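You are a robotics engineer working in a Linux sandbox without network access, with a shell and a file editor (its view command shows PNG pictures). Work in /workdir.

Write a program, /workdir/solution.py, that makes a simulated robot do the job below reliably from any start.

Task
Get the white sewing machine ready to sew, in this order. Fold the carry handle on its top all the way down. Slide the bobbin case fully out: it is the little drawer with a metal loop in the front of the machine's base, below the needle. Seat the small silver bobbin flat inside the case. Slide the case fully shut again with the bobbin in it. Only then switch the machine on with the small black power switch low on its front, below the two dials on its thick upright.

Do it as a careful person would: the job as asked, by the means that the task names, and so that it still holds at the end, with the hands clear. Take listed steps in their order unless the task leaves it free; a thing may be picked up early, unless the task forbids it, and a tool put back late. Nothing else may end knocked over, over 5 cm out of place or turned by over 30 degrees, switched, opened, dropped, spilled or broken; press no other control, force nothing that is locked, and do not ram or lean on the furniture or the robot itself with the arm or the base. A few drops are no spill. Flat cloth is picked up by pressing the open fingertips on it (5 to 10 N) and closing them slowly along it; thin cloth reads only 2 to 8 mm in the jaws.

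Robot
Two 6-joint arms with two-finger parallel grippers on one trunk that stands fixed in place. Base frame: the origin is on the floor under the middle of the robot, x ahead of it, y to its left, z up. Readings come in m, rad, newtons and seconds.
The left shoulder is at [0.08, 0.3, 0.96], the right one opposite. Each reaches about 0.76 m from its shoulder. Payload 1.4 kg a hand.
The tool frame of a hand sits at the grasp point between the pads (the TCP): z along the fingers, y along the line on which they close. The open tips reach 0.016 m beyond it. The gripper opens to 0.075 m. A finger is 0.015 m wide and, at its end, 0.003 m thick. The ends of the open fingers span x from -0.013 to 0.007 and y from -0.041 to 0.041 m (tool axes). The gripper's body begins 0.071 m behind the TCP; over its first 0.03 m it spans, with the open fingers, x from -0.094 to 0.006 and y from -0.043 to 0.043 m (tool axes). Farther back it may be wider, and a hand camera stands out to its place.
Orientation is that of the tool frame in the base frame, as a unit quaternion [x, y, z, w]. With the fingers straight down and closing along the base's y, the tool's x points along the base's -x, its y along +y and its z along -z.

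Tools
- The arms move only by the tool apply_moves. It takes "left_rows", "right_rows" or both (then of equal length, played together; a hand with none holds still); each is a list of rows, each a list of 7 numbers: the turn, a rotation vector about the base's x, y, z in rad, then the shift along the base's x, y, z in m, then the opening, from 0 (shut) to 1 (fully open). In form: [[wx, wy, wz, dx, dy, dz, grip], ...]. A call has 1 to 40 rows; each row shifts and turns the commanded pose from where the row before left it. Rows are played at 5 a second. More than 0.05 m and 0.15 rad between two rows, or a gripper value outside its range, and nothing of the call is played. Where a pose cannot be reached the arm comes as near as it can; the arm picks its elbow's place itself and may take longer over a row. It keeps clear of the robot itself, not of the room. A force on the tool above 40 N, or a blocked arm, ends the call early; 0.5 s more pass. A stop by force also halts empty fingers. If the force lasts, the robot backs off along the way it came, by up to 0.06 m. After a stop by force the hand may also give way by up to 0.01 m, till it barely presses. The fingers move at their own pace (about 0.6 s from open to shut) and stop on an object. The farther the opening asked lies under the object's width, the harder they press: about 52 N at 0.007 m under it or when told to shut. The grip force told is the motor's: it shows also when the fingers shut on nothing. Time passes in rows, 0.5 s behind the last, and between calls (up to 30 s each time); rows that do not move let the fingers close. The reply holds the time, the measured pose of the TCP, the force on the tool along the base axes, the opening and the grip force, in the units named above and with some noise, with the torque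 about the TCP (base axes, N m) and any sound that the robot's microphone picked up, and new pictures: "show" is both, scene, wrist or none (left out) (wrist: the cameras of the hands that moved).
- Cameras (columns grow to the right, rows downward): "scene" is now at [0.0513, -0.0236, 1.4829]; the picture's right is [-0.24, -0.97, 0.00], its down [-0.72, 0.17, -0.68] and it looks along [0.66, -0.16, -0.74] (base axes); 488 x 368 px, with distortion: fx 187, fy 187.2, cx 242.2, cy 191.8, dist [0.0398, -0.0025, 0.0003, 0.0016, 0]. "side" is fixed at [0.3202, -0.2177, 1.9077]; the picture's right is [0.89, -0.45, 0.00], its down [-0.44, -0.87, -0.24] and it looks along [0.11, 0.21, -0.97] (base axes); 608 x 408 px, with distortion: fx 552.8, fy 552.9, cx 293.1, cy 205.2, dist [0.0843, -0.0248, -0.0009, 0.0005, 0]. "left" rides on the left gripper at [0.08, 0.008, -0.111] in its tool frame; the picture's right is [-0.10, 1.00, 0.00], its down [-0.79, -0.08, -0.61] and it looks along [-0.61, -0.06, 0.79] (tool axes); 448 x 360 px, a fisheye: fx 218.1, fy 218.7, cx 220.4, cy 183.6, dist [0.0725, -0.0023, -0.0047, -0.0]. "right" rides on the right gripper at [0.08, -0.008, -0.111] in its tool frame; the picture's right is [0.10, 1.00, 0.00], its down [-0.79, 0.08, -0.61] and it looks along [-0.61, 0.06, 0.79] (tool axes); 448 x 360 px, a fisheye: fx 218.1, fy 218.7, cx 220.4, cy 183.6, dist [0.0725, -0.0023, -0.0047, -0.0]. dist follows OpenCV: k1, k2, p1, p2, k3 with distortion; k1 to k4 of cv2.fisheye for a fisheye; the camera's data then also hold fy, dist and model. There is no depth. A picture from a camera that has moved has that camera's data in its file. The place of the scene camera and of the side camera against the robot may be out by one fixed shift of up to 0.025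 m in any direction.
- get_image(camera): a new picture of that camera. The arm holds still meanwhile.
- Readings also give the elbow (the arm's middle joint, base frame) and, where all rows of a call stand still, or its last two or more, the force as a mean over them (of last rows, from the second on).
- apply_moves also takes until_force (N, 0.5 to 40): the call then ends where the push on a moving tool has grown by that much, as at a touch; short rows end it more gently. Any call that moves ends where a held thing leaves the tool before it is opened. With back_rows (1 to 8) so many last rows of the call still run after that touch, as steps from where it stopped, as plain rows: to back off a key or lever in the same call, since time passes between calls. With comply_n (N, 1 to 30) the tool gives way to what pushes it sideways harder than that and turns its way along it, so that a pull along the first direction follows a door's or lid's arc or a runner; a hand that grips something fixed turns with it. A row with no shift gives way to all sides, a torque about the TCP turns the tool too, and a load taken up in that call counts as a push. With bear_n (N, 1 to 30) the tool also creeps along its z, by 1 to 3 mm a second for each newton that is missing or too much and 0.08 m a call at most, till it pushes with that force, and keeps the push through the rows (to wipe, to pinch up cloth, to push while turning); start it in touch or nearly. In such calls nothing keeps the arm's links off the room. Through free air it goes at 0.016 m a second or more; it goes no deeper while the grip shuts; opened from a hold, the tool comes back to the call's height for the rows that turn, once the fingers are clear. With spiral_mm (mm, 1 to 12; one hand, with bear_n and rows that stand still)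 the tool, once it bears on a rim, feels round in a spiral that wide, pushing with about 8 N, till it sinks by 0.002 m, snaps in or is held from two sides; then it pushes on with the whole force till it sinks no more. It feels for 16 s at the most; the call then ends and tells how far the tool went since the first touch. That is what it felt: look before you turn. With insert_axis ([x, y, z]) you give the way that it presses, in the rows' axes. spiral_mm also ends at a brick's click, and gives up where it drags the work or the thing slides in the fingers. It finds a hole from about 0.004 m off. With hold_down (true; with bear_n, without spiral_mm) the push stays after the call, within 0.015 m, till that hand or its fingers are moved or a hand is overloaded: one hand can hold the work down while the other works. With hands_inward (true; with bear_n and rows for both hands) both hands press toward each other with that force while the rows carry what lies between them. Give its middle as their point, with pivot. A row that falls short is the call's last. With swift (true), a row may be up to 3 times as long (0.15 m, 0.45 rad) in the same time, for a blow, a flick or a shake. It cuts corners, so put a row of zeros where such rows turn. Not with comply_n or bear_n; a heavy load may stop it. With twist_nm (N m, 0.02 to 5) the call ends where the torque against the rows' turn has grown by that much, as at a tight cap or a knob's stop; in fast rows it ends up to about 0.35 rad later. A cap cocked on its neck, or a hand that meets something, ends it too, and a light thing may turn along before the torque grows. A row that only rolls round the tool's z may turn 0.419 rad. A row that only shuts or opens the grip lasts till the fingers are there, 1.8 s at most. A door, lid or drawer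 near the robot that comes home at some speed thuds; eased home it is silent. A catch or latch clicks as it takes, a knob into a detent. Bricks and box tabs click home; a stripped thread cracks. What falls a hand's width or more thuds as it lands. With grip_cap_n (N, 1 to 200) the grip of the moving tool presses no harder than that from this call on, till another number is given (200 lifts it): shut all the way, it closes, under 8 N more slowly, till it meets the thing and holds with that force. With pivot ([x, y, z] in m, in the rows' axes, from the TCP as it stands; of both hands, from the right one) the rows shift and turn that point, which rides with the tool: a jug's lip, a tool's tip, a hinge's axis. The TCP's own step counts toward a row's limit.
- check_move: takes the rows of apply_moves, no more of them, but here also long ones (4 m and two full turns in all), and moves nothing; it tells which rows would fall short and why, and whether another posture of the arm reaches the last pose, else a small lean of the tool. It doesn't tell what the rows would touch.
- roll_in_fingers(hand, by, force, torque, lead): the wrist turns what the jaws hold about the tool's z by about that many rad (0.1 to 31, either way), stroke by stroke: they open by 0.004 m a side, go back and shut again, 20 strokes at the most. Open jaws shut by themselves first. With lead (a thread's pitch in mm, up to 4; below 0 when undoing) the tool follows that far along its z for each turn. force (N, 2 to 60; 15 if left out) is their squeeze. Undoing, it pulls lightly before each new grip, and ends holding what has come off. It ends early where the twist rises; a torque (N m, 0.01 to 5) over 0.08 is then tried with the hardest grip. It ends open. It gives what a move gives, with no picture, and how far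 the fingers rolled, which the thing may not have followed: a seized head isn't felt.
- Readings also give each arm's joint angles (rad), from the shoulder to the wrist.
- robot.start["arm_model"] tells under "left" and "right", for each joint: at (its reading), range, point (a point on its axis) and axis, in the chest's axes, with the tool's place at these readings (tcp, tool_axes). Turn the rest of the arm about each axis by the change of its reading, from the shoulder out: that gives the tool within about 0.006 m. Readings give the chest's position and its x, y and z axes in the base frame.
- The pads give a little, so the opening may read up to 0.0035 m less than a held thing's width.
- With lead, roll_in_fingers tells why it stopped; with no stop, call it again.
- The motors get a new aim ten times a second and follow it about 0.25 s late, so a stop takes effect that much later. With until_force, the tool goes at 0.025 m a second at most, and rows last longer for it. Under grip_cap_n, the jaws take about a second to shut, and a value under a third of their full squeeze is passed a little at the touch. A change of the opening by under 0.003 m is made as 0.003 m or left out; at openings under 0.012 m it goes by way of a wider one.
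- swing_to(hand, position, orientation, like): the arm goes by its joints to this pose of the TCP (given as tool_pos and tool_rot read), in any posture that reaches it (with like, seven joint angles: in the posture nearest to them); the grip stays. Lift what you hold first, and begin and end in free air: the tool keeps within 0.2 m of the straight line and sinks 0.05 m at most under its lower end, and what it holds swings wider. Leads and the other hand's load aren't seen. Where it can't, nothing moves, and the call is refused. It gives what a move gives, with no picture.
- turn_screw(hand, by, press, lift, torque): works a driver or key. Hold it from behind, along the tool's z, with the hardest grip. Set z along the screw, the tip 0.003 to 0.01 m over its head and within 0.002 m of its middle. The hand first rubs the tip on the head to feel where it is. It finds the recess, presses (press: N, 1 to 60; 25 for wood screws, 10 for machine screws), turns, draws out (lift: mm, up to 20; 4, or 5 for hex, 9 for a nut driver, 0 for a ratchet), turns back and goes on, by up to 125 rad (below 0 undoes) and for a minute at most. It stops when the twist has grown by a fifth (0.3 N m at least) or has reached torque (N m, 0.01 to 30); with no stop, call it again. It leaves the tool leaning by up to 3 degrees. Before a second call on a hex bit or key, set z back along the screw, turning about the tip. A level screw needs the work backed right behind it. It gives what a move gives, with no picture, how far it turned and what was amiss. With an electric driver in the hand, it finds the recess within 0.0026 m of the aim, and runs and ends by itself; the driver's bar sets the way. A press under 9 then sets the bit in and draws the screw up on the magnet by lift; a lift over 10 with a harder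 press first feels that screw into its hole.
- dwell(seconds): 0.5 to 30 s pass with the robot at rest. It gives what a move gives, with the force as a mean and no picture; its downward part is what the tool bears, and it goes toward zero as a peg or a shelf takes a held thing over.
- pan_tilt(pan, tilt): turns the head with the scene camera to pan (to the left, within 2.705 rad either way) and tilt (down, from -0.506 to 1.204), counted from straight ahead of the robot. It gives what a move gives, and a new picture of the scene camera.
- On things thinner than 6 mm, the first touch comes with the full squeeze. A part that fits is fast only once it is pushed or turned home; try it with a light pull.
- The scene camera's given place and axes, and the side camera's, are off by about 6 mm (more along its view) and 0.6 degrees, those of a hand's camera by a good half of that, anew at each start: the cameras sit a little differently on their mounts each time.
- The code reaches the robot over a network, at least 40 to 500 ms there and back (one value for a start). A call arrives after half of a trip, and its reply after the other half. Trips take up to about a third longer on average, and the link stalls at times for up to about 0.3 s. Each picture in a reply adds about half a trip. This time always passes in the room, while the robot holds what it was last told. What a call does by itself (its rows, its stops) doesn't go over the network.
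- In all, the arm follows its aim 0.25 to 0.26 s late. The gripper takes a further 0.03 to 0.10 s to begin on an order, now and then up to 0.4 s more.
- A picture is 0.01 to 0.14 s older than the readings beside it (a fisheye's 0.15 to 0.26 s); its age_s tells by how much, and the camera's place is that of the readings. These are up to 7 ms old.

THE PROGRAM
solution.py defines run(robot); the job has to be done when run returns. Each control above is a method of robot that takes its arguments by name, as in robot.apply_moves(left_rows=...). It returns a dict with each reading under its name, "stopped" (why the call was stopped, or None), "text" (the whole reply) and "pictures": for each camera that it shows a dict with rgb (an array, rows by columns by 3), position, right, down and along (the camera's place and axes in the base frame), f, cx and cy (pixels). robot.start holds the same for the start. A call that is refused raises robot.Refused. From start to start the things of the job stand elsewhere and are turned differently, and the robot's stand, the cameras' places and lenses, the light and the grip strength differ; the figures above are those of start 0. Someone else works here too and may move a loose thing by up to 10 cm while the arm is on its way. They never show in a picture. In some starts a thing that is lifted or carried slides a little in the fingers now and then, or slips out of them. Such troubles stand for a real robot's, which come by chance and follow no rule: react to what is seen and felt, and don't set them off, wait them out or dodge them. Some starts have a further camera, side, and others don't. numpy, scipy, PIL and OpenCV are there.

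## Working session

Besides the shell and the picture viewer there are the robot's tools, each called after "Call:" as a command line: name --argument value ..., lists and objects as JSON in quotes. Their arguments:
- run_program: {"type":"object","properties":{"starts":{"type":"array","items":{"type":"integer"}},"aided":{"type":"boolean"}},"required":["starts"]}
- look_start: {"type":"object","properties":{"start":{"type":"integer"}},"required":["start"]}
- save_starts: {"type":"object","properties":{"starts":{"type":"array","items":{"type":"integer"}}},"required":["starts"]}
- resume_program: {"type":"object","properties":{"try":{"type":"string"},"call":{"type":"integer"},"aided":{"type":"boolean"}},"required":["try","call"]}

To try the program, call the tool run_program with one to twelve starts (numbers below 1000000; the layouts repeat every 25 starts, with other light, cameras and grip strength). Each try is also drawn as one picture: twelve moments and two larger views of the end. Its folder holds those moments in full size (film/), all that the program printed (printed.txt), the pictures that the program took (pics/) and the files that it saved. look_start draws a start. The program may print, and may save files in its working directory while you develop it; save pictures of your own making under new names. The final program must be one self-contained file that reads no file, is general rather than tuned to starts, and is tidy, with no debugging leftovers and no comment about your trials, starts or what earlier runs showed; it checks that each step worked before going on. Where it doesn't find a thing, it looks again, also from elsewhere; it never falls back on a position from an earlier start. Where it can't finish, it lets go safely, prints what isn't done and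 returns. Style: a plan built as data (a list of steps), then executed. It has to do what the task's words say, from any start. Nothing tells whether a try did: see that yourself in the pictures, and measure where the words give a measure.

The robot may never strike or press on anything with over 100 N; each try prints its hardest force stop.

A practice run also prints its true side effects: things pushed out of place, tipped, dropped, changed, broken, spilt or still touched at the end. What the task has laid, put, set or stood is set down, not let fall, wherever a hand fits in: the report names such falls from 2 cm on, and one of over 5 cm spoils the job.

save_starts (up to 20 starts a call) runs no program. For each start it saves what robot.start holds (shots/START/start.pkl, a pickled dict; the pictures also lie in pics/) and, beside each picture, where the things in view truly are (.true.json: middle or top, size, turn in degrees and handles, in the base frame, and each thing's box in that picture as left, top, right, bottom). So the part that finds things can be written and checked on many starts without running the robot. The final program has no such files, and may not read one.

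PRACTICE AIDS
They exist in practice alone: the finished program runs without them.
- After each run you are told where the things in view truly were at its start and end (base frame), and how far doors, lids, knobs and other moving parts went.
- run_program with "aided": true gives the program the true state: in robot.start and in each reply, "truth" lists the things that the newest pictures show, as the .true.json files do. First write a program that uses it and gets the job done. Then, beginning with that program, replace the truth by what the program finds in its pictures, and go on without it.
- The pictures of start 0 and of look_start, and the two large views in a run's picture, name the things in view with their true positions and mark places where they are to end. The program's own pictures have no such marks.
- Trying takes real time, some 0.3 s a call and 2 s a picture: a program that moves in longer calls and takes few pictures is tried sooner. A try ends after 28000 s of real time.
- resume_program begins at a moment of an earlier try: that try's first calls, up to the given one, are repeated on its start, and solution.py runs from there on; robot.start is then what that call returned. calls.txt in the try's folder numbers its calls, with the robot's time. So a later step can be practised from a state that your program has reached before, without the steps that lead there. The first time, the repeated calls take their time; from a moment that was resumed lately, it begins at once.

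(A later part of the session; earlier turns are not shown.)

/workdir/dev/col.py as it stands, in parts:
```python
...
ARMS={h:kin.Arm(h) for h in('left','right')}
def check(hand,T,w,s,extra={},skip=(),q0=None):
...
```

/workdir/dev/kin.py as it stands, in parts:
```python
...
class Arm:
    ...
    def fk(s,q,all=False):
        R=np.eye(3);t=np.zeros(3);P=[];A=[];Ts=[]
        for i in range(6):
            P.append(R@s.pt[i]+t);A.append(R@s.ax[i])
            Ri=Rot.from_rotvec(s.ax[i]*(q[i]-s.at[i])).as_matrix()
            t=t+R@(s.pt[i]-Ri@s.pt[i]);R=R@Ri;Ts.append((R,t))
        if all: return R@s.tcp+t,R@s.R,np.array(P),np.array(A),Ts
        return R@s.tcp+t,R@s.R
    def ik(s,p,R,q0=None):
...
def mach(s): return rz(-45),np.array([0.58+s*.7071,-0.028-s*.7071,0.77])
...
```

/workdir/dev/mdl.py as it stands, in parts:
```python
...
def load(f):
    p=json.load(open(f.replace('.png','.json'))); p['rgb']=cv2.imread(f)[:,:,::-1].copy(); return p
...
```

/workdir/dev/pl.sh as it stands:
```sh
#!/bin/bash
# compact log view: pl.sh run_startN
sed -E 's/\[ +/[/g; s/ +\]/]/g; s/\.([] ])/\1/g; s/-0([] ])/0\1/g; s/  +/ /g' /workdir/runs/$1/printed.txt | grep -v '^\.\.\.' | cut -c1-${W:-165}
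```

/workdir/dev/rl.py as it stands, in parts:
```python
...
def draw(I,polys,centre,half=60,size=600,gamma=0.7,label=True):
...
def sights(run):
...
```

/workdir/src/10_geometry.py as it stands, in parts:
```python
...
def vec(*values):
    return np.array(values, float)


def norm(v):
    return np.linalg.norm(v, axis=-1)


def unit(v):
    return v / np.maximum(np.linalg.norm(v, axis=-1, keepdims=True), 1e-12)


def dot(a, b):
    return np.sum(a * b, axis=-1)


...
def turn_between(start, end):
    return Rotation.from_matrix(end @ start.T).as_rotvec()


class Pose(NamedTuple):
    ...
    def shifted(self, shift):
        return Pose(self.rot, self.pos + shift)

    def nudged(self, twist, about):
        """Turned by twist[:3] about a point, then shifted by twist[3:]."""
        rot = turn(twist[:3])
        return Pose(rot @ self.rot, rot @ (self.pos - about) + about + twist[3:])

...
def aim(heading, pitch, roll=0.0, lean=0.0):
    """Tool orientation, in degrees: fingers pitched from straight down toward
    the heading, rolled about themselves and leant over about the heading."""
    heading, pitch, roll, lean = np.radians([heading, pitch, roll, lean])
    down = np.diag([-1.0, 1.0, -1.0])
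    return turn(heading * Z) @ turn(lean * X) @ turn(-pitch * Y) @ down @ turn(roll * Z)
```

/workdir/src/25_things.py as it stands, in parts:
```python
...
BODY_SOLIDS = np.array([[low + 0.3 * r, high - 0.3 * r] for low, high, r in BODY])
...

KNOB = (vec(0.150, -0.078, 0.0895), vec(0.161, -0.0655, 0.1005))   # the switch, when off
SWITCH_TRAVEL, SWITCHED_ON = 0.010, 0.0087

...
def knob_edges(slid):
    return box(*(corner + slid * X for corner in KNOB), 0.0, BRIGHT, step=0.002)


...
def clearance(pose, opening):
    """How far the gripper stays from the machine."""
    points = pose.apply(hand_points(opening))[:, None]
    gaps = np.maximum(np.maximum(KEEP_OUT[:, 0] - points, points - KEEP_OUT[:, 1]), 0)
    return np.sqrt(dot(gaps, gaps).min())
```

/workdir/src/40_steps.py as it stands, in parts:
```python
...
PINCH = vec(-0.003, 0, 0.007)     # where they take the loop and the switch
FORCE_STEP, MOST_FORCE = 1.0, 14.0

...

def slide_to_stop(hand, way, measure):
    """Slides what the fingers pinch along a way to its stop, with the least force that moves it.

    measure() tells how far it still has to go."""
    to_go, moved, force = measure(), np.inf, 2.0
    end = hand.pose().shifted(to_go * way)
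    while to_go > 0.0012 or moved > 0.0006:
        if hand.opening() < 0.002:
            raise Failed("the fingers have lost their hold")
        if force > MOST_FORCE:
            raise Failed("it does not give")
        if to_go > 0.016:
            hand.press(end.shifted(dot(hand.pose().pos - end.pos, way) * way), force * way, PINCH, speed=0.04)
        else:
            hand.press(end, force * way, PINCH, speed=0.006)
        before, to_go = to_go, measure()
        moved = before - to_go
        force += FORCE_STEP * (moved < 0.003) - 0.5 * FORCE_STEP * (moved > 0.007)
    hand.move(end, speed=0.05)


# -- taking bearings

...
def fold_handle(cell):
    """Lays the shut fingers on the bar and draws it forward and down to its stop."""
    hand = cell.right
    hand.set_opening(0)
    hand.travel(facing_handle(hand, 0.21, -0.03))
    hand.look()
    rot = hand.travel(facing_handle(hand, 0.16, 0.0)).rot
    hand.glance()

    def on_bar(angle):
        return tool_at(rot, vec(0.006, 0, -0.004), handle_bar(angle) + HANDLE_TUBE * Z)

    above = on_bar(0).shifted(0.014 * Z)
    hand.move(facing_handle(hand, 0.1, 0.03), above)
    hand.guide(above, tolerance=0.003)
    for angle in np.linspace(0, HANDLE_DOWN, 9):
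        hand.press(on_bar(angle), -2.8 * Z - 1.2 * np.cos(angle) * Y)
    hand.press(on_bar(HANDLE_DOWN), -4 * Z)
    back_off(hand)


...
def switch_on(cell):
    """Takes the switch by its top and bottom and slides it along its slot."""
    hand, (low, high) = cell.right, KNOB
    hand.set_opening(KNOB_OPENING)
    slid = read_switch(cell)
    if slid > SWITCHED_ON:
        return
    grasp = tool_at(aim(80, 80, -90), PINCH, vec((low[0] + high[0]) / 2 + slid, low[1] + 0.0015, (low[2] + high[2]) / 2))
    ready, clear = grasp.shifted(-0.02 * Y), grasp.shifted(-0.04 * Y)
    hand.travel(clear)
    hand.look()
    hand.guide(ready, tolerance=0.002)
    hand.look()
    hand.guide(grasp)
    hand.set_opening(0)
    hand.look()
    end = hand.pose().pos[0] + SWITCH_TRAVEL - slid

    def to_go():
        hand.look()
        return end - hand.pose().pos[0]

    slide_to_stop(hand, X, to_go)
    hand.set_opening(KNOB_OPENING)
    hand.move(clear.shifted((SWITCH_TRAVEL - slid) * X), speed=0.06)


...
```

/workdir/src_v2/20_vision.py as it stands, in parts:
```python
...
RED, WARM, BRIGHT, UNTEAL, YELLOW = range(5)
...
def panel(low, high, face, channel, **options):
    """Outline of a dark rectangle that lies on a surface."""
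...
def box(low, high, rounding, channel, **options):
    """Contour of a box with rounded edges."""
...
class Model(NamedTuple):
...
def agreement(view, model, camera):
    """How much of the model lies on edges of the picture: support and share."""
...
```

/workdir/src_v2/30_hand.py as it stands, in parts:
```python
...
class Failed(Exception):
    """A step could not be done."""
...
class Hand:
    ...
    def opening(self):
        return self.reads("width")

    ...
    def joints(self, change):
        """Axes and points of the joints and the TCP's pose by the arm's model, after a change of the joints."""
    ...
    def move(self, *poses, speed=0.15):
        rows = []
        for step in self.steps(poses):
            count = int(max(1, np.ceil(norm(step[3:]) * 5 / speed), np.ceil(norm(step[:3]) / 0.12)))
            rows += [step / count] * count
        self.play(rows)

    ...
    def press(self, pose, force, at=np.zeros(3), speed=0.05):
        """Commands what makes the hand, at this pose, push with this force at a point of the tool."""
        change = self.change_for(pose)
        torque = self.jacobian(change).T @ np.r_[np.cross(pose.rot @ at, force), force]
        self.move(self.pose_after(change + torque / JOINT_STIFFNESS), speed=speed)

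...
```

```bash
cd /workdir/dev && cat > t30.py <<'E'
from col import *
import sys
def trace(run,hand,k0,k1):
    L=pickle.load(open(f'/workdir/runs/{run}/log.pkl','rb')); cmd=None; a=kin.Arm(hand,L[0][1])
    for i,(tag,r) in enumerate(L):
        if tag=='start' or hand+'_tool_pos' not in r: continue
        T=Pose(Rotation.from_quat(r[hand+'_tool_rot']).as_matrix(),vec(*r[hand+'_tool_pos']))
        n,k=tag
        if n=='swing_to' and k['hand']==hand: cmd=Pose(Rotation.from_quat(k['orientation']).as_matrix(),vec(*k['position']))
        if n=='apply_moves' and hand+'_rows' in k:
            rows=k[hand+'_rows']
            if r['stopped']: rows=rows[:int(r['stopped'].split('row ')[1].split()[0])]
            for row in rows: cmd=cmd.nudged(np.array(row[:6]),cmd.pos)
            if k0<=i+1<=k1:
                q=np.array(r[hand+'_joint angles'])[a.idx]; p,R=a.fk(q); qc,_,_=a.ik(p+cmd.pos-T.pos,cmd.rot@T.rot.T@R,q)
                print(i+1,len(k[hand+'_rows']),'lead',round(norm(cmd.pos-T.pos)*1000),'deg',round(np.degrees(norm(turn_between(T.rot,cmd.rot))),1),'dq',(qc-q).round(3),'q',q.round(2),'F',r[hand+'_contact_force'],(r['stopped'] or '')[:50])
trace('014_start23','right',205,220); trace('014_start30','right',208,216);  trace('014_start58','right',231,236); trace('013_start30','right',200,205)
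E
python3 t30.py; grep -l "blocked" ../runs/*/calls.txt ../runs/*/printed.txt
```

```text
205 7 lead 56 deg 10.7 dq [-0.043  0.005 -0.038 -0.024  0.137  0.002] q [-0.07  1.06  1.53 -0.76  0.9  -1.75] F [-9.7, 5.9, 0.4] 
207 7 lead 62 deg 11.7 dq [-0.048  0.001 -0.034 -0.03   0.148  0.006] q [-0.07  1.06  1.53 -0.76  0.91 -1.75] F [-6.7, 7.1, -0.8] 
209 7 lead 69 deg 12.7 dq [-0.055  0.001 -0.038 -0.033  0.157  0.005] q [-0.07  1.06  1.53 -0.76  0.92 -1.76] F [-7.1, 6.7, -1.2] 
211 7 lead 75 deg 13.7 dq [-0.062 -0.001 -0.037 -0.04   0.165  0.007] q [-0.07  1.07  1.52 -0.76  0.92 -1.76] F [-5.8, 8.4, -2.1] 
213 7 lead 82 deg 14.9 dq [-0.067 -0.006 -0.035 -0.041  0.181  0.009] q [-0.07  1.07  1.52 -0.76  0.92 -1.76] F [-3.8, 8.1, -2.7] 
215 7 lead 88 deg 15.9 dq [-0.074 -0.007 -0.034 -0.05   0.19   0.009] q [-0.07  1.07  1.52 -0.76  0.93 -1.76] F [-5.2, 9.1, -1.2] 
217 7 lead 95 deg 16.9 dq [-0.08  -0.008 -0.035 -0.054  0.2    0.009] q [-0.07  1.07  1.52 -0.76  0.93 -1.76] F [-0.9, 10.4, -4.0] 
219 7 lead 108 deg 19.7 dq [-0.09  -0.012 -0.032 -0.066  0.237  0.006] q [-0.07  1.07  1.52 -0.75  0.91 -1.76] F [3.9, -0.5, -1.9] stopped in row 7 (right hand): the arm was blocked
208 6 lead 75 deg 15.2 dq [-0.065 -0.    -0.035 -0.023  0.195  0.016] q [ 0.07  0.85  2.05 -1.18  1.03 -1.7 ] F [-8.5, 7.9, 0.2] 
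210 6 lead 80 deg 16.2 dq [-0.07  -0.005 -0.033 -0.025  0.207  0.02 ] q [ 0.07  0.85  2.04 -1.18  1.03 -1.7 ] F [-7.7, 8.0, -0.4] 
212 6 lead 85 deg 17.1 dq [-0.077 -0.003 -0.033 -0.035  0.213  0.023] q [ 0.07  0.85  2.04 -1.17  1.04 -1.7 ] F [-6.6, 8.8, 0.1] 
214 6 lead 90 deg 18.0 dq [-0.081 -0.005 -0.032 -0.038  0.225  0.023] q [ 0.07  0.85  2.04 -1.17  1.05 -1.7 ] F [-4.8, 10.1, -1.0] 
231 7 lead 79 deg 15.5 dq [-0.073 -0.005 -0.03  -0.028  0.191  0.018] q [ 0.08  0.86  2.03 -1.16  1.06 -1.69] F [-7.8, 7.9, -2.2] 
233 6 lead 84 deg 16.6 dq [-0.076 -0.01  -0.027 -0.03   0.207  0.02 ] q [ 0.08  0.86  2.02 -1.16  1.07 -1.69] F [-7.2, 9.4, -0.7] 
235 6 lead 90 deg 17.6 dq [-0.085 -0.008 -0.031 -0.031  0.216  0.018] q [ 0.07  0.86  2.02 -1.16  1.07 -1.69] F [-7.1, 10.2, -1.5] 
200 1 lead 58 deg 11.6 dq [-0.054  0.002 -0.024 -0.021  0.145 -0.   ] q [ 0.13  0.82  2.12 -1.23  1.1  -1.67] F [-8.4, 5.8, 0.2] 
202 1 lead 59 deg 12.2 dq [-0.054 -0.003 -0.025 -0.016  0.155  0.006] q [ 0.12  0.82  2.12 -1.24  1.11 -1.67] F [-8.5, 6.5, 0.6] 
204 1 lead 59 deg 11.7 dq [-0.057  0.001 -0.024 -0.011  0.145  0.002] q [ 0.11  0.82  2.11 -1.23  1.11 -1.67] F [-9.6, 6.3, 2.3] 
../runs/011_start2/printed.txt
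../runs/014_start23/printed.txt
```

```bash
cd /workdir && for s in 23 30 41 58; do echo "-- $s"; W=140 dev/pl.sh 014_start$s | sed -E 's/ B\[.*//; s/\| H85.0 //' | sed -n '/== slide the bobbin case shut/,/== take/p' | grep 'press\|HEARD' | tail -5; done; python3 - <<'E'
import pickle
L=pickle.load(open('/workdir/runs/014_start41/log.pkl','rb'))
for t,r in L:
    if r.get('heard'): print(t[0],len(t[1]['left_rows']),t[1]['left_rows'][0],r['text'][:600])
E
```

```text
-- 23
160 press4.0 l at[-141 -130 46] miss[0.7 7.6 -1][2.2 0.6 -0.8] F[0.9 2.8 -2.2] w0.0076 C0.0198 P0.0
162 press3.5 l at[-141.4 -123.6 45.8] miss[0.3 5.6 -1.3][2.2 0.6 -0.8] F[0.9 2.5 -2.2] w0.0076 C0.0142 P0.0
 HEARD thud
164 press3.5 l at[-140.8 -108.9 46.2] miss[0.9 0.8 -0.8][2 0.6 -0.9] F[1.8 3.4 -3.6] w0.0076 C-0.0 P0.0
166 press3.0 l at[-141 -109.6 46.5] miss[0.7 0.1 -0.5][1.5 0.5 -1.3] F[1.1 2.9 -2.5] w0.0076 C-0.0 P0.0
-- 30
156 press4.0 l at[-140.9 -133.7 48.3] miss[0.1 8.6 -0.5][2.3 0.5 -0.1] F[0.2 2.3 -1.3] w0.0067 C0.0228 P0.0
158 press3.5 l at[-140.9 -127.6 48.1] miss[0.1 5.8 -0.7][2.4 0.6 -0.1] F[1.2 2.7 -3.1] w0.0067 C0.0167 P0.0
160 press3.5 l at[-140.6 -120.6 48.1] miss[0.4 6.5 -0.7][2.5 0.8 -0.2] F[1.4 2.6 -3.3] w0.0067 C0.0105 P0.0
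162 press3.5 l at[-140.7 -109.9 47.7] miss[0.4 0.6 -1.1][1.7 0.3 -0.3] F[1.1 3.6 -3.1] w0.0067 C-0.0 P0.0
164 press3.0 l at[-140.7 -110.5 47.8] miss[0.3 0 -1][1.6 0.2 -0.4] F[0.9 3.1 -2.7] w0.0067 C-0.0 P0.0
-- 41
162 press4.5 l at[-140.8 -130.2 48.5] miss[0.6 8.2 -0.8][2.6 0.6 0.3] F[0.5 2.9 -2.1] w0.0068 C0.0177 P0.0
164 press4.0 l at[-140.8 -120.5 48.1] miss[0.6 8.1 -1.2][2.5 0.8 0.5] F[0.8 2.5 -2.4] w0.0067 C0.0094 P0.0
 HEARD thud
166 press3.5 l at[-141 -110.5 47.8] miss[0.4 0.5 -1.5][1.1 0.8 0.1] F[1.9 4.2 -4.2] w0.0067 C-0.0 P0.0
168 press3.0 l at[-140.9 -110.7 48.3] miss[0.5 0.3 -1][1.1 0.5 -0.1] F[1.5 3.6 -3.7] w0.0067 C-0.0 P0.0
-- 58
175 press6.0 l at[-139.6 -134.8 49.8] miss[0.6 8.7 -0.4][1.8 0.3 0.9] F[0.2 4.6 -0.7] w0.0063 C0.0236 P0.0
177 press5.5 l at[-139.8 -128.8 49.1] miss[0.4 6.6 -1.1][1.8 0.6 1] F[1.3 4.7 -2.2] w0.0063 C0.0174 P0.0
179 press5.5 l at[-139.1 -119.8 49.2] miss[1.2 8.5 -1][1.9 0.1 1.1] F[0.1 4.1 -0.9] w0.0062 C0.0094 P0.0
181 press5.0 l at[-139.7 -109.9 49.3] miss[0.5 1.2 -0.9][0.8 0.3 0.7] F[1.2 5.3 -1.9] w0.0062 C-0.0 P0.0
183 press4.5 l at[-139.3 -111 49.2] miss[0.9 0.1 -1][0.6 0.1 0.9] F[1 4.9 -1.8] w0.0062 C-0.0 P0.0
apply_moves 13 [-0.0008044165638930555, 0.00046301749764610854, -0.00012569668911340356, 0.0008778243906698868, 0.0007409340320788479, 2.890027294042077e-06, 0.0] time_s: 138.2
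left_tool_pos: [0.3352, 0.0706, 0.816]
left_tool_rot: [0.377, 0.882, 0.037, 0.279]
left_contact_force: [-1.5, -5.6, 0.2]
left_moment: [0.14, -0.06, 0.07]
left_width: 0.0067
left_finger_force: 54.3
left_joint angles: [0.834, 0.295, 0.0, 2.262, 0.086, 1.862, -0.049]
left_elbow: [0.1249, 0.2281, 1.2131]
right_tool_pos: [0.3388, -0.1785, 0.9029]
right_tool_rot: [-0.318, 0.896, 0.132, 0.281]
right_contact_force: [-0.4, -0.6, 0.9]
right_moment: [-0.01, -0.01, -0.03]
right_width: 0.0
right_finger_force: 36.3
right_joint angles: [0.304, -0.173, 0.0, 2.37, 0.368, 1.297, -0.297]
right_elbo
```

```bash
cd /workdir && for s in 45 58 67; do echo "-- $s"; W=170 dev/pl.sh 014_start$s | sed -E 's/ M\[.*//; s/\| H85.0 C0.05[0-9]* P0.0//' | sed -n '/== seat/,/== slide/p' | grep -v 'short' | head -32; done
```

```text
-- 45
== seat the bobbin in the case 75.0
83 look 0.74 256 d[0 0 0][0 0 0] now[-152.7 -160.9 77.8]
 spot None  B[-389 -54 6]0
85 travel l at[-384.1 -54.2 109.3] miss[3.9 -0.2 -0.7][0.4 -0.5 0.2] F[-1 0 1.3] w0.02  B[-389 -54 6]0
86 look 0.89 46 d[1.4 -3.3 4.4][0.4 -1.7 0.1] now[-382.7 -57.5 113.7]
 spot [-390 -52.5 5.2] tilt 3 like 0.97  B[-389 -54 6]0
87 open l at[-383.7 -57.7 113.1] F[-0.8 0 1.3] w0.036  B[-389 -54 6]0
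95 travel l at[-395.6 -53.3 103.7] miss[-1.8 -0.3 -1.8][0.4 -0.1 0.1] F[-0.5 -0.4 3.6] w0.036  B[-389 -54 6]0
96 look 0.96 35 d[0.1 -0.2 -0.2][-0.1 0 0.1] now[-395.5 -53.5 103.6]
 fit [-390 -53 5.3] tilt 3 like 0.95 from [-390 -52.5 5.2]  B[-389 -54 6]0
97 guide l at[-394.7 -53.3 66.7] miss[-0.9 0.1 0.9][0.4 -0.4 0.2] F[-0.1 -0.1 0.9] w0.036  B[-385 -55 6]0
98 look 0.97 29 d[0 0 0][0 0 0] now[-394.7 -53.3 66.7] UNPLACED
 fit [-388.4 -53.2 4] tilt 0 like 0.96 from [-390 -53 5.3]  B[-354 -59 6]0
99 guide l at[-394.5 -53.2 39.7] miss[-2.4 0.5 1.3][0.3 -0.1 0.2] F[0.2 -0.3 0.8] w0.036  B[-294 -68 6]0
100 look 0.94 28 d[0 0 0][0 0 0] now[-394.5 -53.2 39.7] UNPLACED
 fit [-390.5 -62.9 5.7] tilt 6 like 0.00 from [-388.4 -53.2 4]  B[-294 -68 6]0
Trouble with 'seat the bobbin in the case': the bobbin is no longer where it was
105 look 0.99 28 d[0 0 0][0 0 0] now[-406.9 -54.6 77.5] UNPLACED
 spot [-296.5 -67.8 6.1] tilt 1 like 0.97  B[-294 -68 6]0
106 open l at[-406.8 -54.5 77.6] F[-0.2 -0.1 2.3] w0.036  B[-294 -68 6]0
109 travel l at[-305.1 -70 103.8] miss[-3.2 -0.9 -1.8][-0.2 0.5 -0.3] F[-0.2 -0.1 1.7] w0.036  B[-294 -68 6]0
110 look 0.96 88 d[-1 -2.5 1.5][0.5 0.7 0.8] now[-306.1 -72.5 105.2]
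 fit [-294.4 -69.1 5.3] tilt 1 like 0.97 from [-296.5 -67.8 6.1]  B[-294 -68 6]0
112 guide l at[-299 -69.2 65.1] miss[0.9 1.2 0.2][0.2 -0.1 0.4] F[1.3 0.3 -3.7] w0.036  B[-294 -68 6]0
113 look 0.92 77 d[0 0.1 0][-0.2 0 -0.2] now[-299 -69.1 65.1]
 fit [-292.8 -68.9 3.6] tilt 2 like 0.97 from [-294.4 -69.1 5.3]  B[-294 -68 6]0
115 guide l at[-297.3 -69.8 36.9] miss[1 0.4 -0.2][0.1 -0.1 -0.1] F[1 0.2 -2.7] w0.036  B[-294 -68 6]0
116 look 0.84 48 d[-2.3 -0.2 1.5][-0.1 0.3 0.1] now[-299.6 -69.9 38.5]
 fit [-292.9 -70.3 3.8] tilt 4 like 0.98 from [-292.8 -68.9 3.6]  B[-294 -68 6]0
121 touch l at[-298.6 -71.2 18.1] miss[-0.4 0.4 3.7][0.4 -0.1 0] F[4.5 0.9 -11.8] w0.036  B[-294 -68 6]0
122 open l at[-298.1 -70.9 18.1] F[4.3 0.8 -11.6] w0.02  B[-294 -66 6]0
124 look 0.84 41 d[-0.6 -2 0.7][-0.1 0.3 -0.3] now[-302.3 -71.7 35.8]
-- 58
== seat the bobbin in the case 76.1
83 look 0.70 221 d[-0.1 -0.4 0.1][0 0 0] now[-152.2 -161.8 79.4]
 spot None  B[-276 -71 6]0
85 travel l at[-273.5 -73.7 107.8] miss[2.5 0.3 -2.2][0.2 -0.2 -0.1] F[-1 -0.2 1.7] w0.0197  B[-276 -71 6]0
86 look 0.94 109 d[-0.4 -7.1 4.5][-1.2 -0.3 0.1] now[-273.9 -80.8 112.2]
 spot [-276.1 -71.1 5.6] tilt 2 like 0.96  B[-276 -71 6]0
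87 open l at[-276.2 -81.2 111.4] F[-0.4 -0.1 1.3] w0.0357  B[-276 -71 6]0
90 travel l at[-282 -72.3 102.6] miss[-0.5 0 -2.5][-0.2 0.6 -0.1] F[-0.1 0 0.4] w0.0357  B[-276 -71 6]0
91 look 0.93 103 d[0.2 -1.5 -0.8][-0.1 0.2 0.1] now[-281.8 -73.9 101.8]
 fit [-276.1 -71.5 5.5] tilt 2 like 0.96 from [-276.1 -71.1 5.6]  B[-276 -71 6]0
93 guide l at[-282 -72.8 64.5] miss[-0.4 -0.1 -0.6][0 -0.1 -0.1] F[0.7 0 -1.7] w0.0357  B[-248 8 6]0
94 look 0.87 75 d[-1 0.1 1][0 -0.2 0.2] now[-283 -72.7 65.5]
 fit [-271.9 -73.2 5] tilt 10 like 0.00 from [-276.1 -71.5 5.5]  B[-248 8 6]0
Trouble with 'seat the bobbin in the case': the bobbin is no longer where it was
97 look 0.87 76 d[-0.7 0.5 0.4][-0.2 0.2 -0.2] now[-283.7 -72.4 66.2]
 spot [-249.8 8 6.2] tilt 1 like 0.96  B[-248 8 6]0
98 open l at[-283.7 -72.4 66.2] F[0.1 0.1 -0.2] w0.0357  B[-248 8 6]0
101 travel l at[-258.5 5.4 102.9] miss[-1.6 -1.6 -1.8][-0.1 0.6 0.2] F[-0.2 0.1 0.8] w0.0357  B[-248 8 6]0
102 look 0.87 142 d[1.4 -3.1 -2.8][-0.7 -0.4 0] now[-257.1 2.3 100]
 fit [-249.3 9.1 6.1] tilt 2 like 0.97 from [-249.8 8 6.2]  B[-248 8 6]0
104 guide l at[-256.6 8.6 64.1] miss[-0.2 0.6 -0.4][0 0.2 -0.1] F[2.2 0.8 -3.6] w0.0357  B[-248 8 6]0
105 look 0.79 121 d[-0.1 0.7 1][0 0 0.1] now[-256.7 9.3 65.1]
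 fit [-248.3 9.2 4.9] tilt 4 like 0.96 from [-249.3 9.1 6.1]  B[-248 8 6]0
107 guide l at[-255.9 8.8 36.7] miss[-0.6 0.7 -0.7][0 -0.2 0] F[1.3 0.2 -2.3] w0.0357  B[-248 8 6]0
108 look 0.76 77 d[-1.5 1.3 -0.1][0.1 0.1 0.2] now[-257.4 10.2 36.6]
 fit [-247.9 9.9 4.6] tilt 3 like 0.97 from [-248.3 9.2 4.9]  B[-248 8 6]0
113 touch l at[-254.2 9.8 17] miss[0.8 1 3.1][0.2 -0.3 0.1] F[6.3 1.3 -10.2] w0.0356  B[-248 8 6]0
114 open l at[-252.2 10.2 17.4] F[4.6 0.9 -8.3] w0.0192  B[-247 11 6]0
116 look 0.73 74 d[0 0.7 -1.2][-0.1 0.1 0.1] now[-255 10.2 31.4]
 fit [-247.2 11 17.4] tilt 2 like 0.98 from [-247.9 11.2 23]  B[-250 10 19]1
119 travel l at[-203.3 -135.8 44.2] miss[-0.4 -2.6 1.7][-0.3 -0.7 -0.2] F[-0.5 0.4 0.4] w0.019  B[-202 -129 33]15
121 travel l at[-191.7 -123 70.4] miss[-3.8 -1.8 -6.1][0.1 0.8 -0.1] F[-0.7 0 1.9] w0.019  B[-191 -116 59]16
-- 67
== seat the bobbin in the case 89.9
81 look 0.71 234 d[0 0 0.2][0 0 0] now[-150.6 -161.5 78.8]
 spot None  B[-388 -80 6]0
83 travel l at[-383.3 -78.4 108.8] miss[2.7 1.6 -1.2][0.1 -0.4 0] F[-1 -0.4 1.6] w0.02  B[-388 -80 6]0
84 look 0.93 51 d[-3.2 -8.6 8.8][-1.7 -0.8 -0.2] now[-386.5 -87 117.6]
 spot [-390.6 -79.8 7.9] tilt 1 like 0.97  B[-388 -80 6]0
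85 open l at[-387.4 -87 117.3] F[-0.9 -0.4 1.8] w0.0359  B[-388 -80 6]0
91 travel l at[-396.4 -77.2 105.3] miss[-0.2 2.3 -2.1][0.2 0.8 0.1] F[0.3 -0.5 -0.4] w0.0359  B[-388 -80 6]0
92 look 0.86 67 d[0.8 -0.2 -0.4][-0.3 -0.3 0.1] now[-395.5 -77.5 104.9]
 fit [-389.8 -79.5 6.7] tilt 1 like 0.97 from [-390.6 -79.8 7.9]  B[-388 -80 6]0
94 guide l at[-395.5 -79.1 65.8] miss[-0.1 0.1 -0.5][-0.1 0 0] F[0.7 -0.3 -1.9] w0.0359  B[-398 -138 6]0
95 look 0.85 54 d[-0.7 2.2 -0.5][0 0 0.2] now[-396.2 -76.9 65.3]
 fit [-400.4 -93.3 4.5] tilt 7 like 0.00 from [-389.8 -79.5 6.7]  B[-398 -138 6]0
Trouble with 'seat the bobbin in the case': the bobbin is no longer where it was
98 look 0.85 54 d[-0.1 -0.2 0][0.1 -0.1 -0.2] now[-396.3 -76.7 65.3]
 spot [-400.3 -138 6.3] tilt 1 like 0.97  B[-398 -138 6]0
99 open l at[-396.3 -76.7 65.3] F[0.3 0 -0.7] w0.0359  B[-398 -138 6]0
111 travel l at[-403.4 -137.8 107.3] miss[-1.1 0.3 0.2][-0.2 0 -0.2] F[0.1 -0.1 0.5] w0.0359  B[-398 -138 6]0
112 look 0.85 46 d[0.8 1.6 2][0.3 0 0.2] now[-402.6 -136.2 109.3]
 fit [-399.2 -138.3 4] tilt 1 like 0.96 from [-400.3 -138 6.3]  B[-398 -138 6]0
113 guide l at[-398.8 -138.2 66.7] miss[2.3 0.1 1.7][-0.3 -0.5 -0.1] F[-0.1 -0.1 -1.6] w0.0359  B[-398 -138 6]0
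114 look 0.91 32 d[-0.6 0.4 0.7][0.1 0.3 0.3] now[-399.4 -137.7 67.3]
 fit [-398.6 -139 3.8] tilt 1 like 0.92 from [-399.2 -138.3 4]  B[-398 -138 6]0
116 guide l at[-400.3 -139.5 37.9] miss[0.2 -0.5 -0.7][0 0.1 -0.2] F[0.1 0 -3.3] w0.0359  B[-398 -138 6]0
117 look 0.89 33 d[-0.3 0.3 0.8][-0.1 0 0.2] now[-400.6 -139.2 38.8]
 fit [-400.1 -139.6 5.7] tilt 2 like 0.94 from [-398.6 -139 3.8]  B[-398 -138 6]0
122 touch l at[-401.4 -139.5 17.1] miss[0.6 0 -0.5][-0.1 0 0.1] F[1 0 -9.2] w0.0359  B[-398 -138 6]0
123 open l at[-400.9 -139.2 17] F[0.8 -0.1 -8.8] w0.0197  B[-398 -136 6]0
125 look 0.87 35 d[-0.5 -0.4 -0.1][0 0.2 -0.1] now[-404.4 -138.9 32.9]
 fit [-400.5 -139.2 17.5] tilt 2 like 0.97 from [-402.7 -138.9 22]  B[-402 -137 21]1
128 travel l at[-203.9 -132.3 43.9] miss[0.1 0.6 3][-0.7 -0.2 0.4] F[0.1 0.1 0.1] w0.0197  B[-199 -125 27]17
130 travel l at[-189.5 -123.7 75.7] miss[-0.4 -2.8 0.8][0 -0.3 0.3] F[-0.1 0.5 -0.1] w0.0197  B[-184 -120 59]18
```

```bash
cd /workdir/dev && cat > t31.py <<'E'
from rl import *
class Sight(NamedTuple):
    view: View
    camera: Pose
pos=np.arange(-0.002, SWITCH_TRAVEL + 0.0025, 0.0005); ims=[]
for run in sorted(glob.glob('/workdir/runs/01[34]_*')):
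    for s in sights(run.split('/')[-1]):
        t=s['tool'].pos
        if s['hand']=='right' and t[0]>0.11 and t[0]<0.14 and t[2]>0.11 and t[1]>-0.16:
            sup=np.array([agreement(s['view'],Model(knob_edges(p),BODY_SOLIDS),s['camera'])[0] for p in pos]); b=sup.argmax(); rival=sup[np.abs(np.arange(len(pos))-b)>6].max()
            d=unit(s['camera'].pos-vec(.16,-.075,.095))
            print(run[-11:],s['k'],'true',s['T']['sewing machine power']['now'],'read %.1f sup %.1f ratio %.2f'%(pos[b]*1000,sup[b],sup[b]/rival),'dir',d.round(2),'dist %.3f'%norm(s['camera'].pos-vec(.16,-.075,.095)))
            if s['start']==23: ims.append(draw(s,[],(0.16,-0.072,0.095),half=22,size=220))
cv2.imwrite('a.png',np.hstack(ims))
E
python3 t31.py
```

```text
/013_start1 208 true 0.0 read -0.5 sup 10.3 ratio 1.77 dir [ 0.03 -0.86  0.5 ] dist 0.207
/013_start1 240 true 0.01 read 10.0 sup 10.8 ratio 1.94 dir [ 0.04 -0.89  0.45] dist 0.206
013_start12 208 true 0.0 read -0.5 sup 10.3 ratio 1.77 dir [ 0.03 -0.86  0.5 ] dist 0.207
013_start12 240 true 0.01 read 10.0 sup 10.8 ratio 1.94 dir [ 0.04 -0.89  0.45] dist 0.206
013_start30 176 true 0.0 read -0.5 sup 10.5 ratio 1.81 dir [-0.   -0.88  0.48] dist 0.198
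013_start30 217 true 0.01 read 10.0 sup 11.1 ratio 1.88 dir [-0.01 -0.88  0.48] dist 0.203
013_start30 233 true 0.01 read 10.0 sup 11.6 ratio 1.88 dir [-0.01 -0.89  0.46] dist 0.201
014_start23 178 true 0.0 read -0.5 sup 11.8 ratio 1.47 dir [ 0.01 -0.87  0.49] dist 0.208
014_start23 229 true 0.0088 read 7.5 sup 10.4 ratio 1.28 dir [ 0.04 -0.9   0.44] dist 0.203
014_start23 232 true 0.0088 read 8.0 sup 10.2 ratio 1.13 dir [ 0.15 -0.88  0.46] dist 0.190
014_start23 235 true 0.0088 read 9.0 sup 10.6 ratio 1.67 dir [-0.11 -0.92  0.38] dist 0.208
014_start23 238 true 0.0088 read 8.0 sup 9.5 ratio 1.30 dir [ 0.   -0.89  0.45] dist 0.196
014_start23 241 true 0.0088 read 8.0 sup 10.4 ratio 1.17 dir [ 0.16 -0.87  0.47] dist 0.193
014_start23 244 true 0.0088 read 9.5 sup 11.0 ratio 1.76 dir [-0.11 -0.91  0.4 ] dist 0.208
014_start30 176 true 0.0 read -1.0 sup 11.3 ratio 1.87 dir [-0.   -0.87  0.49] dist 0.200
014_start30 224 true 0.01 read 10.0 sup 10.6 ratio 1.85 dir [ 0.01 -0.89  0.45] dist 0.208
014_start30 227 true 0.01 read 10.0 sup 13.1 ratio 2.22 dir [-0.   -0.87  0.49] dist 0.200
014_start41 180 true 0.0 read -1.0 sup 11.9 ratio 1.71 dir [-0.01 -0.86  0.51] dist 0.192
014_start41 222 true 0.01 read 10.5 sup 11.5 ratio 1.90 dir [ 0.04 -0.89  0.46] dist 0.190
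014_start45 199 true 0.0 read -0.5 sup 11.3 ratio 1.60 dir [ 0.02 -0.89  0.46] dist 0.213
014_start45 234 true 0.01 read 10.0 sup 9.6 ratio 1.52 dir [ 0.01 -0.9   0.43] dist 0.216
014_start58 195 true 0.0 read -0.5 sup 11.2 ratio 1.70 dir [-0.01 -0.87  0.49] dist 0.202
014_start58 242 true 0.01 read 10.0 sup 10.8 ratio 1.89 dir [ 0.01 -0.89  0.46] dist 0.208
014_start67 207 true 0.0 read -1.0 sup 10.9 ratio 1.48 dir [-0.01 -0.86  0.51] dist 0.203
014_start67 248 true 0.01 read 10.0 sup 10.3 ratio 1.62 dir [ 0.01 -0.89  0.46] dist 0.202
```

View /workdir/dev/a.png

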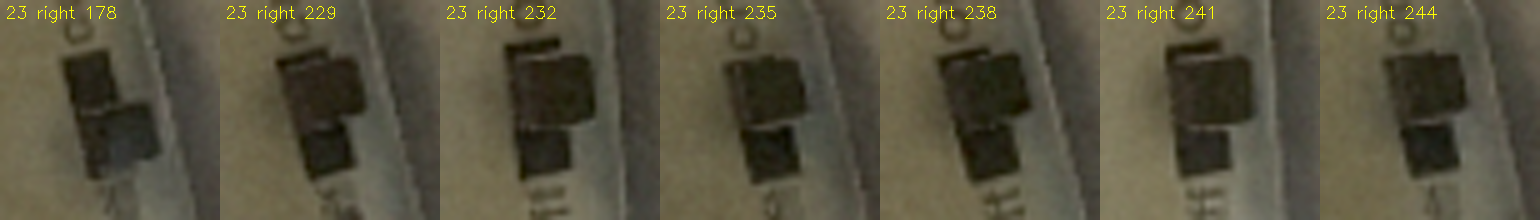

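```bash
cd /workdir/dev && cat > t32.py <<'E'
from rl import *
pos=np.arange(-0.002, SWITCH_TRAVEL + 0.0025, 0.0005); SS=[]
for run in sorted(glob.glob('/workdir/runs/01[34]_*')):
    for s in sights(run.split('/')[-1]):
        t=s['tool'].pos
        if s['hand']=='right' and t[0]>0.11 and t[0]<0.14 and t[2]>0.11 and t[1]>-0.16: SS.append(s)
for lo,hi,zh,w in ((.150,.161,.0055,1),(.150,.161,.0055,0),(.149,.161,.0055,0),(.149,.161,.0065,0),(.149,.161,.0065,0.3),(.1485,.1615,.0065,0),(.1485,.1615,.0065,0.3)):
    def edges(p):
        e=box(vec(lo+p,-.078,.095-zh),vec(hi+p,-.0655,.095+zh),0.0,BRIGHT,step=0.002); e['weight'][np.abs(e['along'][:,0])>.5]*=w; return e
    R=[]
    for s in SS:
        sup=np.array([agreement(s['view'],Model(edges(p),BODY_SOLIDS),s['camera'])[0] for p in pos]); b=sup.argmax(); rival=sup[np.abs(np.arange(len(pos))-b)>6].max()
        R.append((pos[b]*1000-1000*s['T']['sewing machine power']['now'],sup[b],sup[b]/rival))
    R=np.array(R); print(lo,hi,zh,w,'err',R[:,0].round(1),'sup min/med %.1f %.1f'%(R[:,1].min(),np.median(R[:,1])),'ratio min/med %.2f %.2f'%(R[:,2].min(),np.median(R[:,2])))
E
python3 t32.py
```

```text
0.15 0.161 0.0055 1 err [-0.5  0.  -0.5  0.  -0.5  0.   0.  -0.5 -1.3 -0.8  0.2 -0.8 -0.8  0.7 -1.   0.   0.  -1.   0.5 -0.5  0.  -0.5  0.  -1.   0. ] sup min/med 9.5 10.8 ratio min/med 1.13 1.76
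0.15 0.161 0.0055 0 err [-0.5  0.  -0.5  0.  -0.5  0.   0.  -0.5 -1.3 -0.8  0.7 -0.8 -0.8  0.7 -1.   0.   0.  -1.   0.5 -0.5  0.  -1.   0.  -0.5  0. ] sup min/med 3.9 5.8 ratio min/med 1.18 1.83
0.149 0.161 0.0055 0 err [ 0.5  0.5  0.5  0.5  0.   0.   0.5  0.  -1.3  1.7  1.2 -8.8  1.7  1.2  0.   0.5  1.  -0.5  0.5  0.   0.5  0.   0.5  0.   0. ] sup min/med 4.1 5.3 ratio min/med 1.00 1.77
0.149 0.161 0.0065 0 err [0.5 0.5 0.5 0.5 0.  0.  0.5 0.  1.7 1.7 1.2 1.2 1.7 1.2 0.  0.5 1.  0.  0.5 0.  0.5 0.  0.5 0.  0.5] sup min/med 4.7 5.7 ratio min/med 1.03 1.78
0.149 0.161 0.0065 0.3 err [0.5 0.5 0.5 0.5 0.  0.  0.5 0.  1.7 1.7 1.2 1.2 1.7 1.2 0.  0.5 1.  0.  0.5 0.  0.5 0.  0.5 0.  0.5] sup min/med 5.5 6.4 ratio min/med 1.05 1.73
0.1485 0.1615 0.0065 0 err [ 1.   0.   1.   0.   0.5  0.5  0.   1.   1.7  1.7  0.2  1.2  1.7 -8.8  1.   0.   1.5  0.5  0.5  1.   0.   0.5  0.5  0.   0. ] sup min/med 3.9 4.5 ratio min/med 1.00 1.44
0.1485 0.1615 0.0065 0.3 err [1.  0.  1.  0.  0.5 0.5 0.  1.  1.7 1.7 0.2 1.2 1.7 0.2 1.  0.  1.5 0.5 0.5 1.  0.  0.5 0.5 0.  0.5] sup min/med 4.8 5.4 ratio min/med 1.08 1.41
```

```bash
cd /workdir/dev && cat > t32.py <<'E'
from rl import *
pos=np.arange(-0.002, SWITCH_TRAVEL + 0.0025, 0.0005); SS=[]
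for run in sorted(glob.glob('/workdir/runs/01[34]_*')):
    for s in sights(run.split('/')[-1]):
        t=s['tool'].pos
        if s['hand']=='right' and t[0]>0.11 and t[0]<0.14 and t[2]>0.11 and t[1]>-0.16: SS.append(s)
for lo,hi,zl,zh in ((.150,.161,.0895,.095),(.1495,.161,.0885,.095),(.149,.161,.0885,.095),(.1495,.1605,.0885,.095),(.1495,.161,.0895,.095),(.1495,.161,.0875,.095),(.1495,.161,.0885,.093),(.1495,.161,.0885,.097)):
    def edges(p):
        e=panel(vec(lo+p,-.078,zl),vec(hi+p,-.078,zh),-Y,BRIGHT,step=0.002); return e[e['out'][:,2]<.5]
    R=[]
    for s in SS:
        sup=np.array([agreement(s['view'],Model(edges(p),BODY_SOLIDS),s['camera'])[0] for p in pos]); b=sup.argmax(); rival=sup[np.abs(np.arange(len(pos))-b)>6].max()
        R.append((pos[b]*1000-1000*s['T']['sewing machine power']['now'],sup[b],sup[b]/rival))
    R=np.array(R); print(lo,hi,zl,zh,'err',R[:,0].round(1),'sup min/med %.1f %.1f'%(R[:,1].min(),np.median(R[:,1])),'ratio min/med %.2f %.2f'%(R[:,2].min(),np.median(R[:,2])))
E
python3 t32.py
```

```text
0.15 0.161 0.0895 0.095 err [ 0.  -0.5  0.  -0.5  0.   0.  -0.5 -0.5 -0.3 -0.3 -0.3 -0.3 -0.3 -0.3  0.   0.  -0.5 -0.5 -0.5  0.  -0.5  0.  -0.5 -0.5 -0.5] sup min/med 4.3 5.0 ratio min/med 1.97 2.60
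0.1495 0.161 0.0885 0.095 err [ 0.   0.   0.   0.   0.   0.   0.   0.  -0.3  0.2 -0.3 -0.3  0.2 -0.3  0.5  0.   0.   0.   0.   0.5  0.   0.   0.   0.   0. ] sup min/med 2.9 3.8 ratio min/med 1.60 4.18
0.149 0.161 0.0885 0.095 err [ 0.5  0.5  0.5  0.5  0.5  0.   0.5  0.5  0.2  0.2  0.2 -0.3  0.2  0.2  0.5  0.5  0.5  0.5 -0.5  0.5  0.5  0.5  0.   0.   0.5] sup min/med 2.7 3.5 ratio min/med 1.44 3.50
0.1495 0.1605 0.0885 0.095 err [ 0.5  0.   0.5  0.   0.5  0.5  0.5  0.   0.2  0.7 -0.3  0.2  0.2  0.2  0.5  0.5  0.5  0.5  0.   0.5  0.   0.5  0.   0.5  0. ] sup min/med 3.1 3.8 ratio min/med 1.69 4.30
0.1495 0.161 0.0895 0.095 err [ 0.   0.   0.   0.   0.   0.   0.   0.  -0.3  0.2 -0.3 -0.3  0.2 -0.3  0.   0.   0.   0.   0.   0.   0.   0.   0.   0.  -0.5] sup min/med 4.2 5.0 ratio min/med 1.88 2.52
0.1495 0.161 0.0875 0.095 err [ 0.   0.   0.   0.   0.   0.   0.   0.  -0.3  0.2 -0.3 -0.3  0.2 -0.3  0.   0.   0.   0.   0.   0.   0.   0.   0.   0.   0. ] sup min/med 2.3 3.0 ratio min/med 1.66 6.41
0.1495 0.161 0.0885 0.093 err [ 0.   0.   0.   0.   0.   0.   0.   0.  -0.3  0.2 -0.3 -0.3  0.2 -0.3  0.5  0.   0.   0.5  0.   0.5  0.   0.   0.   0.   0. ] sup min/med 2.1 2.9 ratio min/med 1.21 3.16
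0.1495 0.161 0.0885 0.097 err [ 0.   0.   0.   0.   0.   0.   0.   0.  -0.3  0.2 -0.3 -0.3  0.2  0.2  0.   0.   0.   0.   0.   0.   0.   0.   0.   0.   0. ] sup min/med 3.8 4.6 ratio min/med 1.64 4.48
```

```bash
cd /workdir/dev && cat > t33.py <<'E'
from col import *
PINCH=vec(-.003,0,.007)
def tool_at(rot, tool_point, place): return Pose(rot, place - rot @ tool_point)
for h,p in ((80,80),(70,80),(65,80),(60,80),(65,72),(65,86)):
  for s in (0.1,-0.1):
    T=tool_at(aim(h,p,-90),PINCH,vec(.1553,-.0785,.095))
    q,e,m,D,reach=check('right',T,0.024,s,q0=np.array([0.07,0.85,2.04,-1.17,1.05,-1.7]))
    a=ARMS['right']; _,_,J,A,_=a.fk(q,True); R,t=kin.mach(s); P=R@T.pos+t; Jv=R.T@np.cross(A,P-J).T; C=Jv@np.diag(1/np.array([80,80,80,10,10,10.]))@Jv.T
    print(h,p,s,q.round(2),'err',round(e*1000),'marg',round(m,2),'lead/N',[round(1000*norm(C@vec(1,k,0)),1) for k in (0,.3,.5)],' '.join(f'{k}/{o}:{d*1000:.0f}' for d,k,o in D[:4]),'clear',round(clearance(T.shifted(-.04*Y),.024),3))
E
python3 t33.py
```

```text
80 80 0.1 [-0.06  1.01  1.65 -0.87  0.91 -1.71] err 0 marg 0.35 lead/N [np.float64(6.9), np.float64(5.9), np.float64(5.3)] tip/upright:3 tip/base:9 finger/base:9 finger/upright:15 clear 0.028
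80 80 -0.1 [ 0.32  0.78  2.28 -1.31  1.29 -1.62] err 0 marg 0.23 lead/N [np.float64(6.0), np.float64(5.4), np.float64(5.2)] tip/upright:3 tip/base:9 finger/base:9 finger/upright:15 clear 0.028
70 80 0.1 [ 0.    0.99  1.71 -0.93  1.14 -1.65] err 0 marg 0.41 lead/N [np.float64(6.6), np.float64(5.5), np.float64(5.0)] tip/upright:4 tip/base:9 finger/base:9 finger/upright:12 clear 0.028
70 80 -0.1 [ 0.41  0.78  2.27 -1.31  1.54 -1.58] err 0 marg 0.23 lead/N [np.float64(5.6), np.float64(4.9), np.float64(4.6)] tip/upright:4 tip/base:9 finger/base:9 finger/upright:12 clear 0.028
65 80 0.1 [ 0.03  0.99  1.72 -0.95  1.26 -1.63] err 0 marg 0.43 lead/N [np.float64(6.4), np.float64(5.3), np.float64(4.7)] tip/upright:4 tip/base:9 finger/base:9 finger/upright:11 clear 0.028
65 80 -0.1 [ 0.45  0.79  2.25 -1.29  1.67 -1.55] err 0 marg 0.24 lead/N [np.float64(5.4), np.float64(4.6), np.float64(4.3)] tip/upright:4 tip/base:9 finger/base:9 finger/upright:11 clear 0.028
60 80 0.1 [ 0.07  0.99  1.72 -0.96  1.38 -1.61] err 0 marg 0.45 lead/N [np.float64(6.2), np.float64(5.0), np.float64(4.5)] carriage/base:2 tip/upright:4 finger/base:9 tip/base:9 clear 0.028
60 80 -0.1 [ 0.48  0.8   2.22 -1.27  1.79 -1.53] err 0 marg 0.26 lead/N [np.float64(5.2), np.float64(4.3), np.float64(3.9)] carriage/base:2 tip/upright:4 finger/base:9 tip/base:9 clear 0.028
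65 72 0.1 [ 0.04  0.91  1.69 -0.7   1.28 -1.67] err 0 marg 0.39 lead/N [np.float64(6.7), np.float64(5.8), np.float64(5.5)] tip/upright:2 finger/ldial:8 tip/base:8 finger/upright:9 clear 0.03
65 72 -0.1 [ 0.44  0.68  2.23 -1.02  1.66 -1.54] err 0 marg 0.51 lead/N [np.float64(5.5), np.float64(4.9), np.float64(4.8)] tip/upright:2 finger/ldial:8 tip/base:8 finger/upright:9 clear 0.03
65 86 0.1 [ 0.03  1.06  1.71 -1.13  1.26 -1.59] err 0 marg 0.41 lead/N [np.float64(6.3), np.float64(5.0), np.float64(4.2)] tip/upright:5 wrist/table:7 finger/base:7 tip/base:9 clear 0.027
65 86 -0.1 [ 0.45  0.89  2.24 -1.48  1.67 -1.56] err 0 marg 0.05 lead/N [np.float64(5.3), np.float64(4.4), np.float64(3.9)] tip/upright:5 finger/base:7 wrist/table:7 tip/base:9 clear 0.027
```

```bash
cd /workdir && python3 - <<'E'
p='src/40_steps.py'; s=open(p).read()
def rep(a,b):
    global s
    assert s.count(a)==1,(a,s.count(a)); s=s.replace(a,b)
a=s.index('def slide_to_stop'); b=s.index('# -- taking bearings')
s=s[:a]+'''def slide_to_stop(hand, way, measure, slant=np.zeros(3)):
    """Slides what the fingers pinch along a way to its stop, with the least force that moves it.

    measure() tells how far it still has to go. The push may slant, which eases the arm's joints."""
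    to_go, moved, force = measure(), 0.0, 2.0
    end = hand.pose().shifted(to_go * way)
    while True:
        easing_home = to_go < 0.016 and moved > 0.003
        pose = end if easing_home else end.shifted(dot(hand.pose().pos - end.pos, way) * way)
        hand.press(pose, force * (way + slant), PINCH, speed=0.003 if easing_home else 0.04)
        before, to_go = to_go, measure()
        moved = before - to_go
        if to_go < 0.0012 and moved < 0.0006:
            hand.move(end, speed=0.05)
            return
        if hand.opening() < 0.002:
            raise Failed("the fingers have lost their hold")
        force += FORCE_STEP * (moved < 0.003) - 0.5 * FORCE_STEP * (moved > 0.007)
        if force > MOST_FORCE:
            raise Failed("it does not give")


'''+s[b:]
rep("FORCE_STEP, MOST_FORCE = 1.0, 14.0","FORCE_STEP, MOST_FORCE = 1.0, 18.0")
rep("hand, (low, high) = cell.right, KNOB\n","hand = cell.right\n")
rep("tool_at(aim(80, 80, -90), PINCH, vec((low[0] + high[0]) / 2 + slid, low[1] + 0.0015, (low[2] + high[2]) / 2))","tool_at(aim(70, 80, -90), PINCH, KNOB + vec(slid, -0.0005, 0))")
rep("slide_to_stop(hand, X, to_go)","slide_to_stop(hand, X, to_go, slant=0.3 * Y)")
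open(p,'w').write(s)
p='src/25_things.py'; s=open(p).read()
rep("KNOB = (vec(0.150, -0.078, 0.0895), vec(0.161, -0.0655, 0.1005))   # the switch, when off","KNOB = vec(0.15525, -0.078, 0.095)   # middle of the switch's front, when off")
rep("0.010, 0.0087","0.010, 0.0092")
rep('''    return box(*(corner + slid * X for corner in KNOB), 0.0, BRIGHT, step=0.002)
''','''    """The lower half of the switch's front, which from above stands out against the white."""
    middle = KNOB + slid * X
    edges = panel(middle - vec(0.00575, 0, 0.0058), middle + vec(0.00575, 0, 0.001), -Y, BRIGHT, step=0.002, weight=2)
    return edges[edges["out"][:, 2] < 0.5]
''')
open(p,'w').write(s)
E
cd dev; sed -i 's/^for lo,hi.*/for lo,hi,zl,zh in ((0,0,0,0),):/; s/Model(edges(p)/Model(knob_edges(p)/' t32.py; python3 t32.py; cd ..; dev/mk.sh x8
```

```text
0 0 0 0 err [ 0.   0.   0.   0.   0.   0.   0.   0.  -0.3  0.2 -0.3 -0.3  0.2 -0.3  0.   0.   0.   0.   0.   0.   0.   0.   0.   0.  -0.5] sup min/med 8.6 10.3 ratio min/med 1.87 3.06
```

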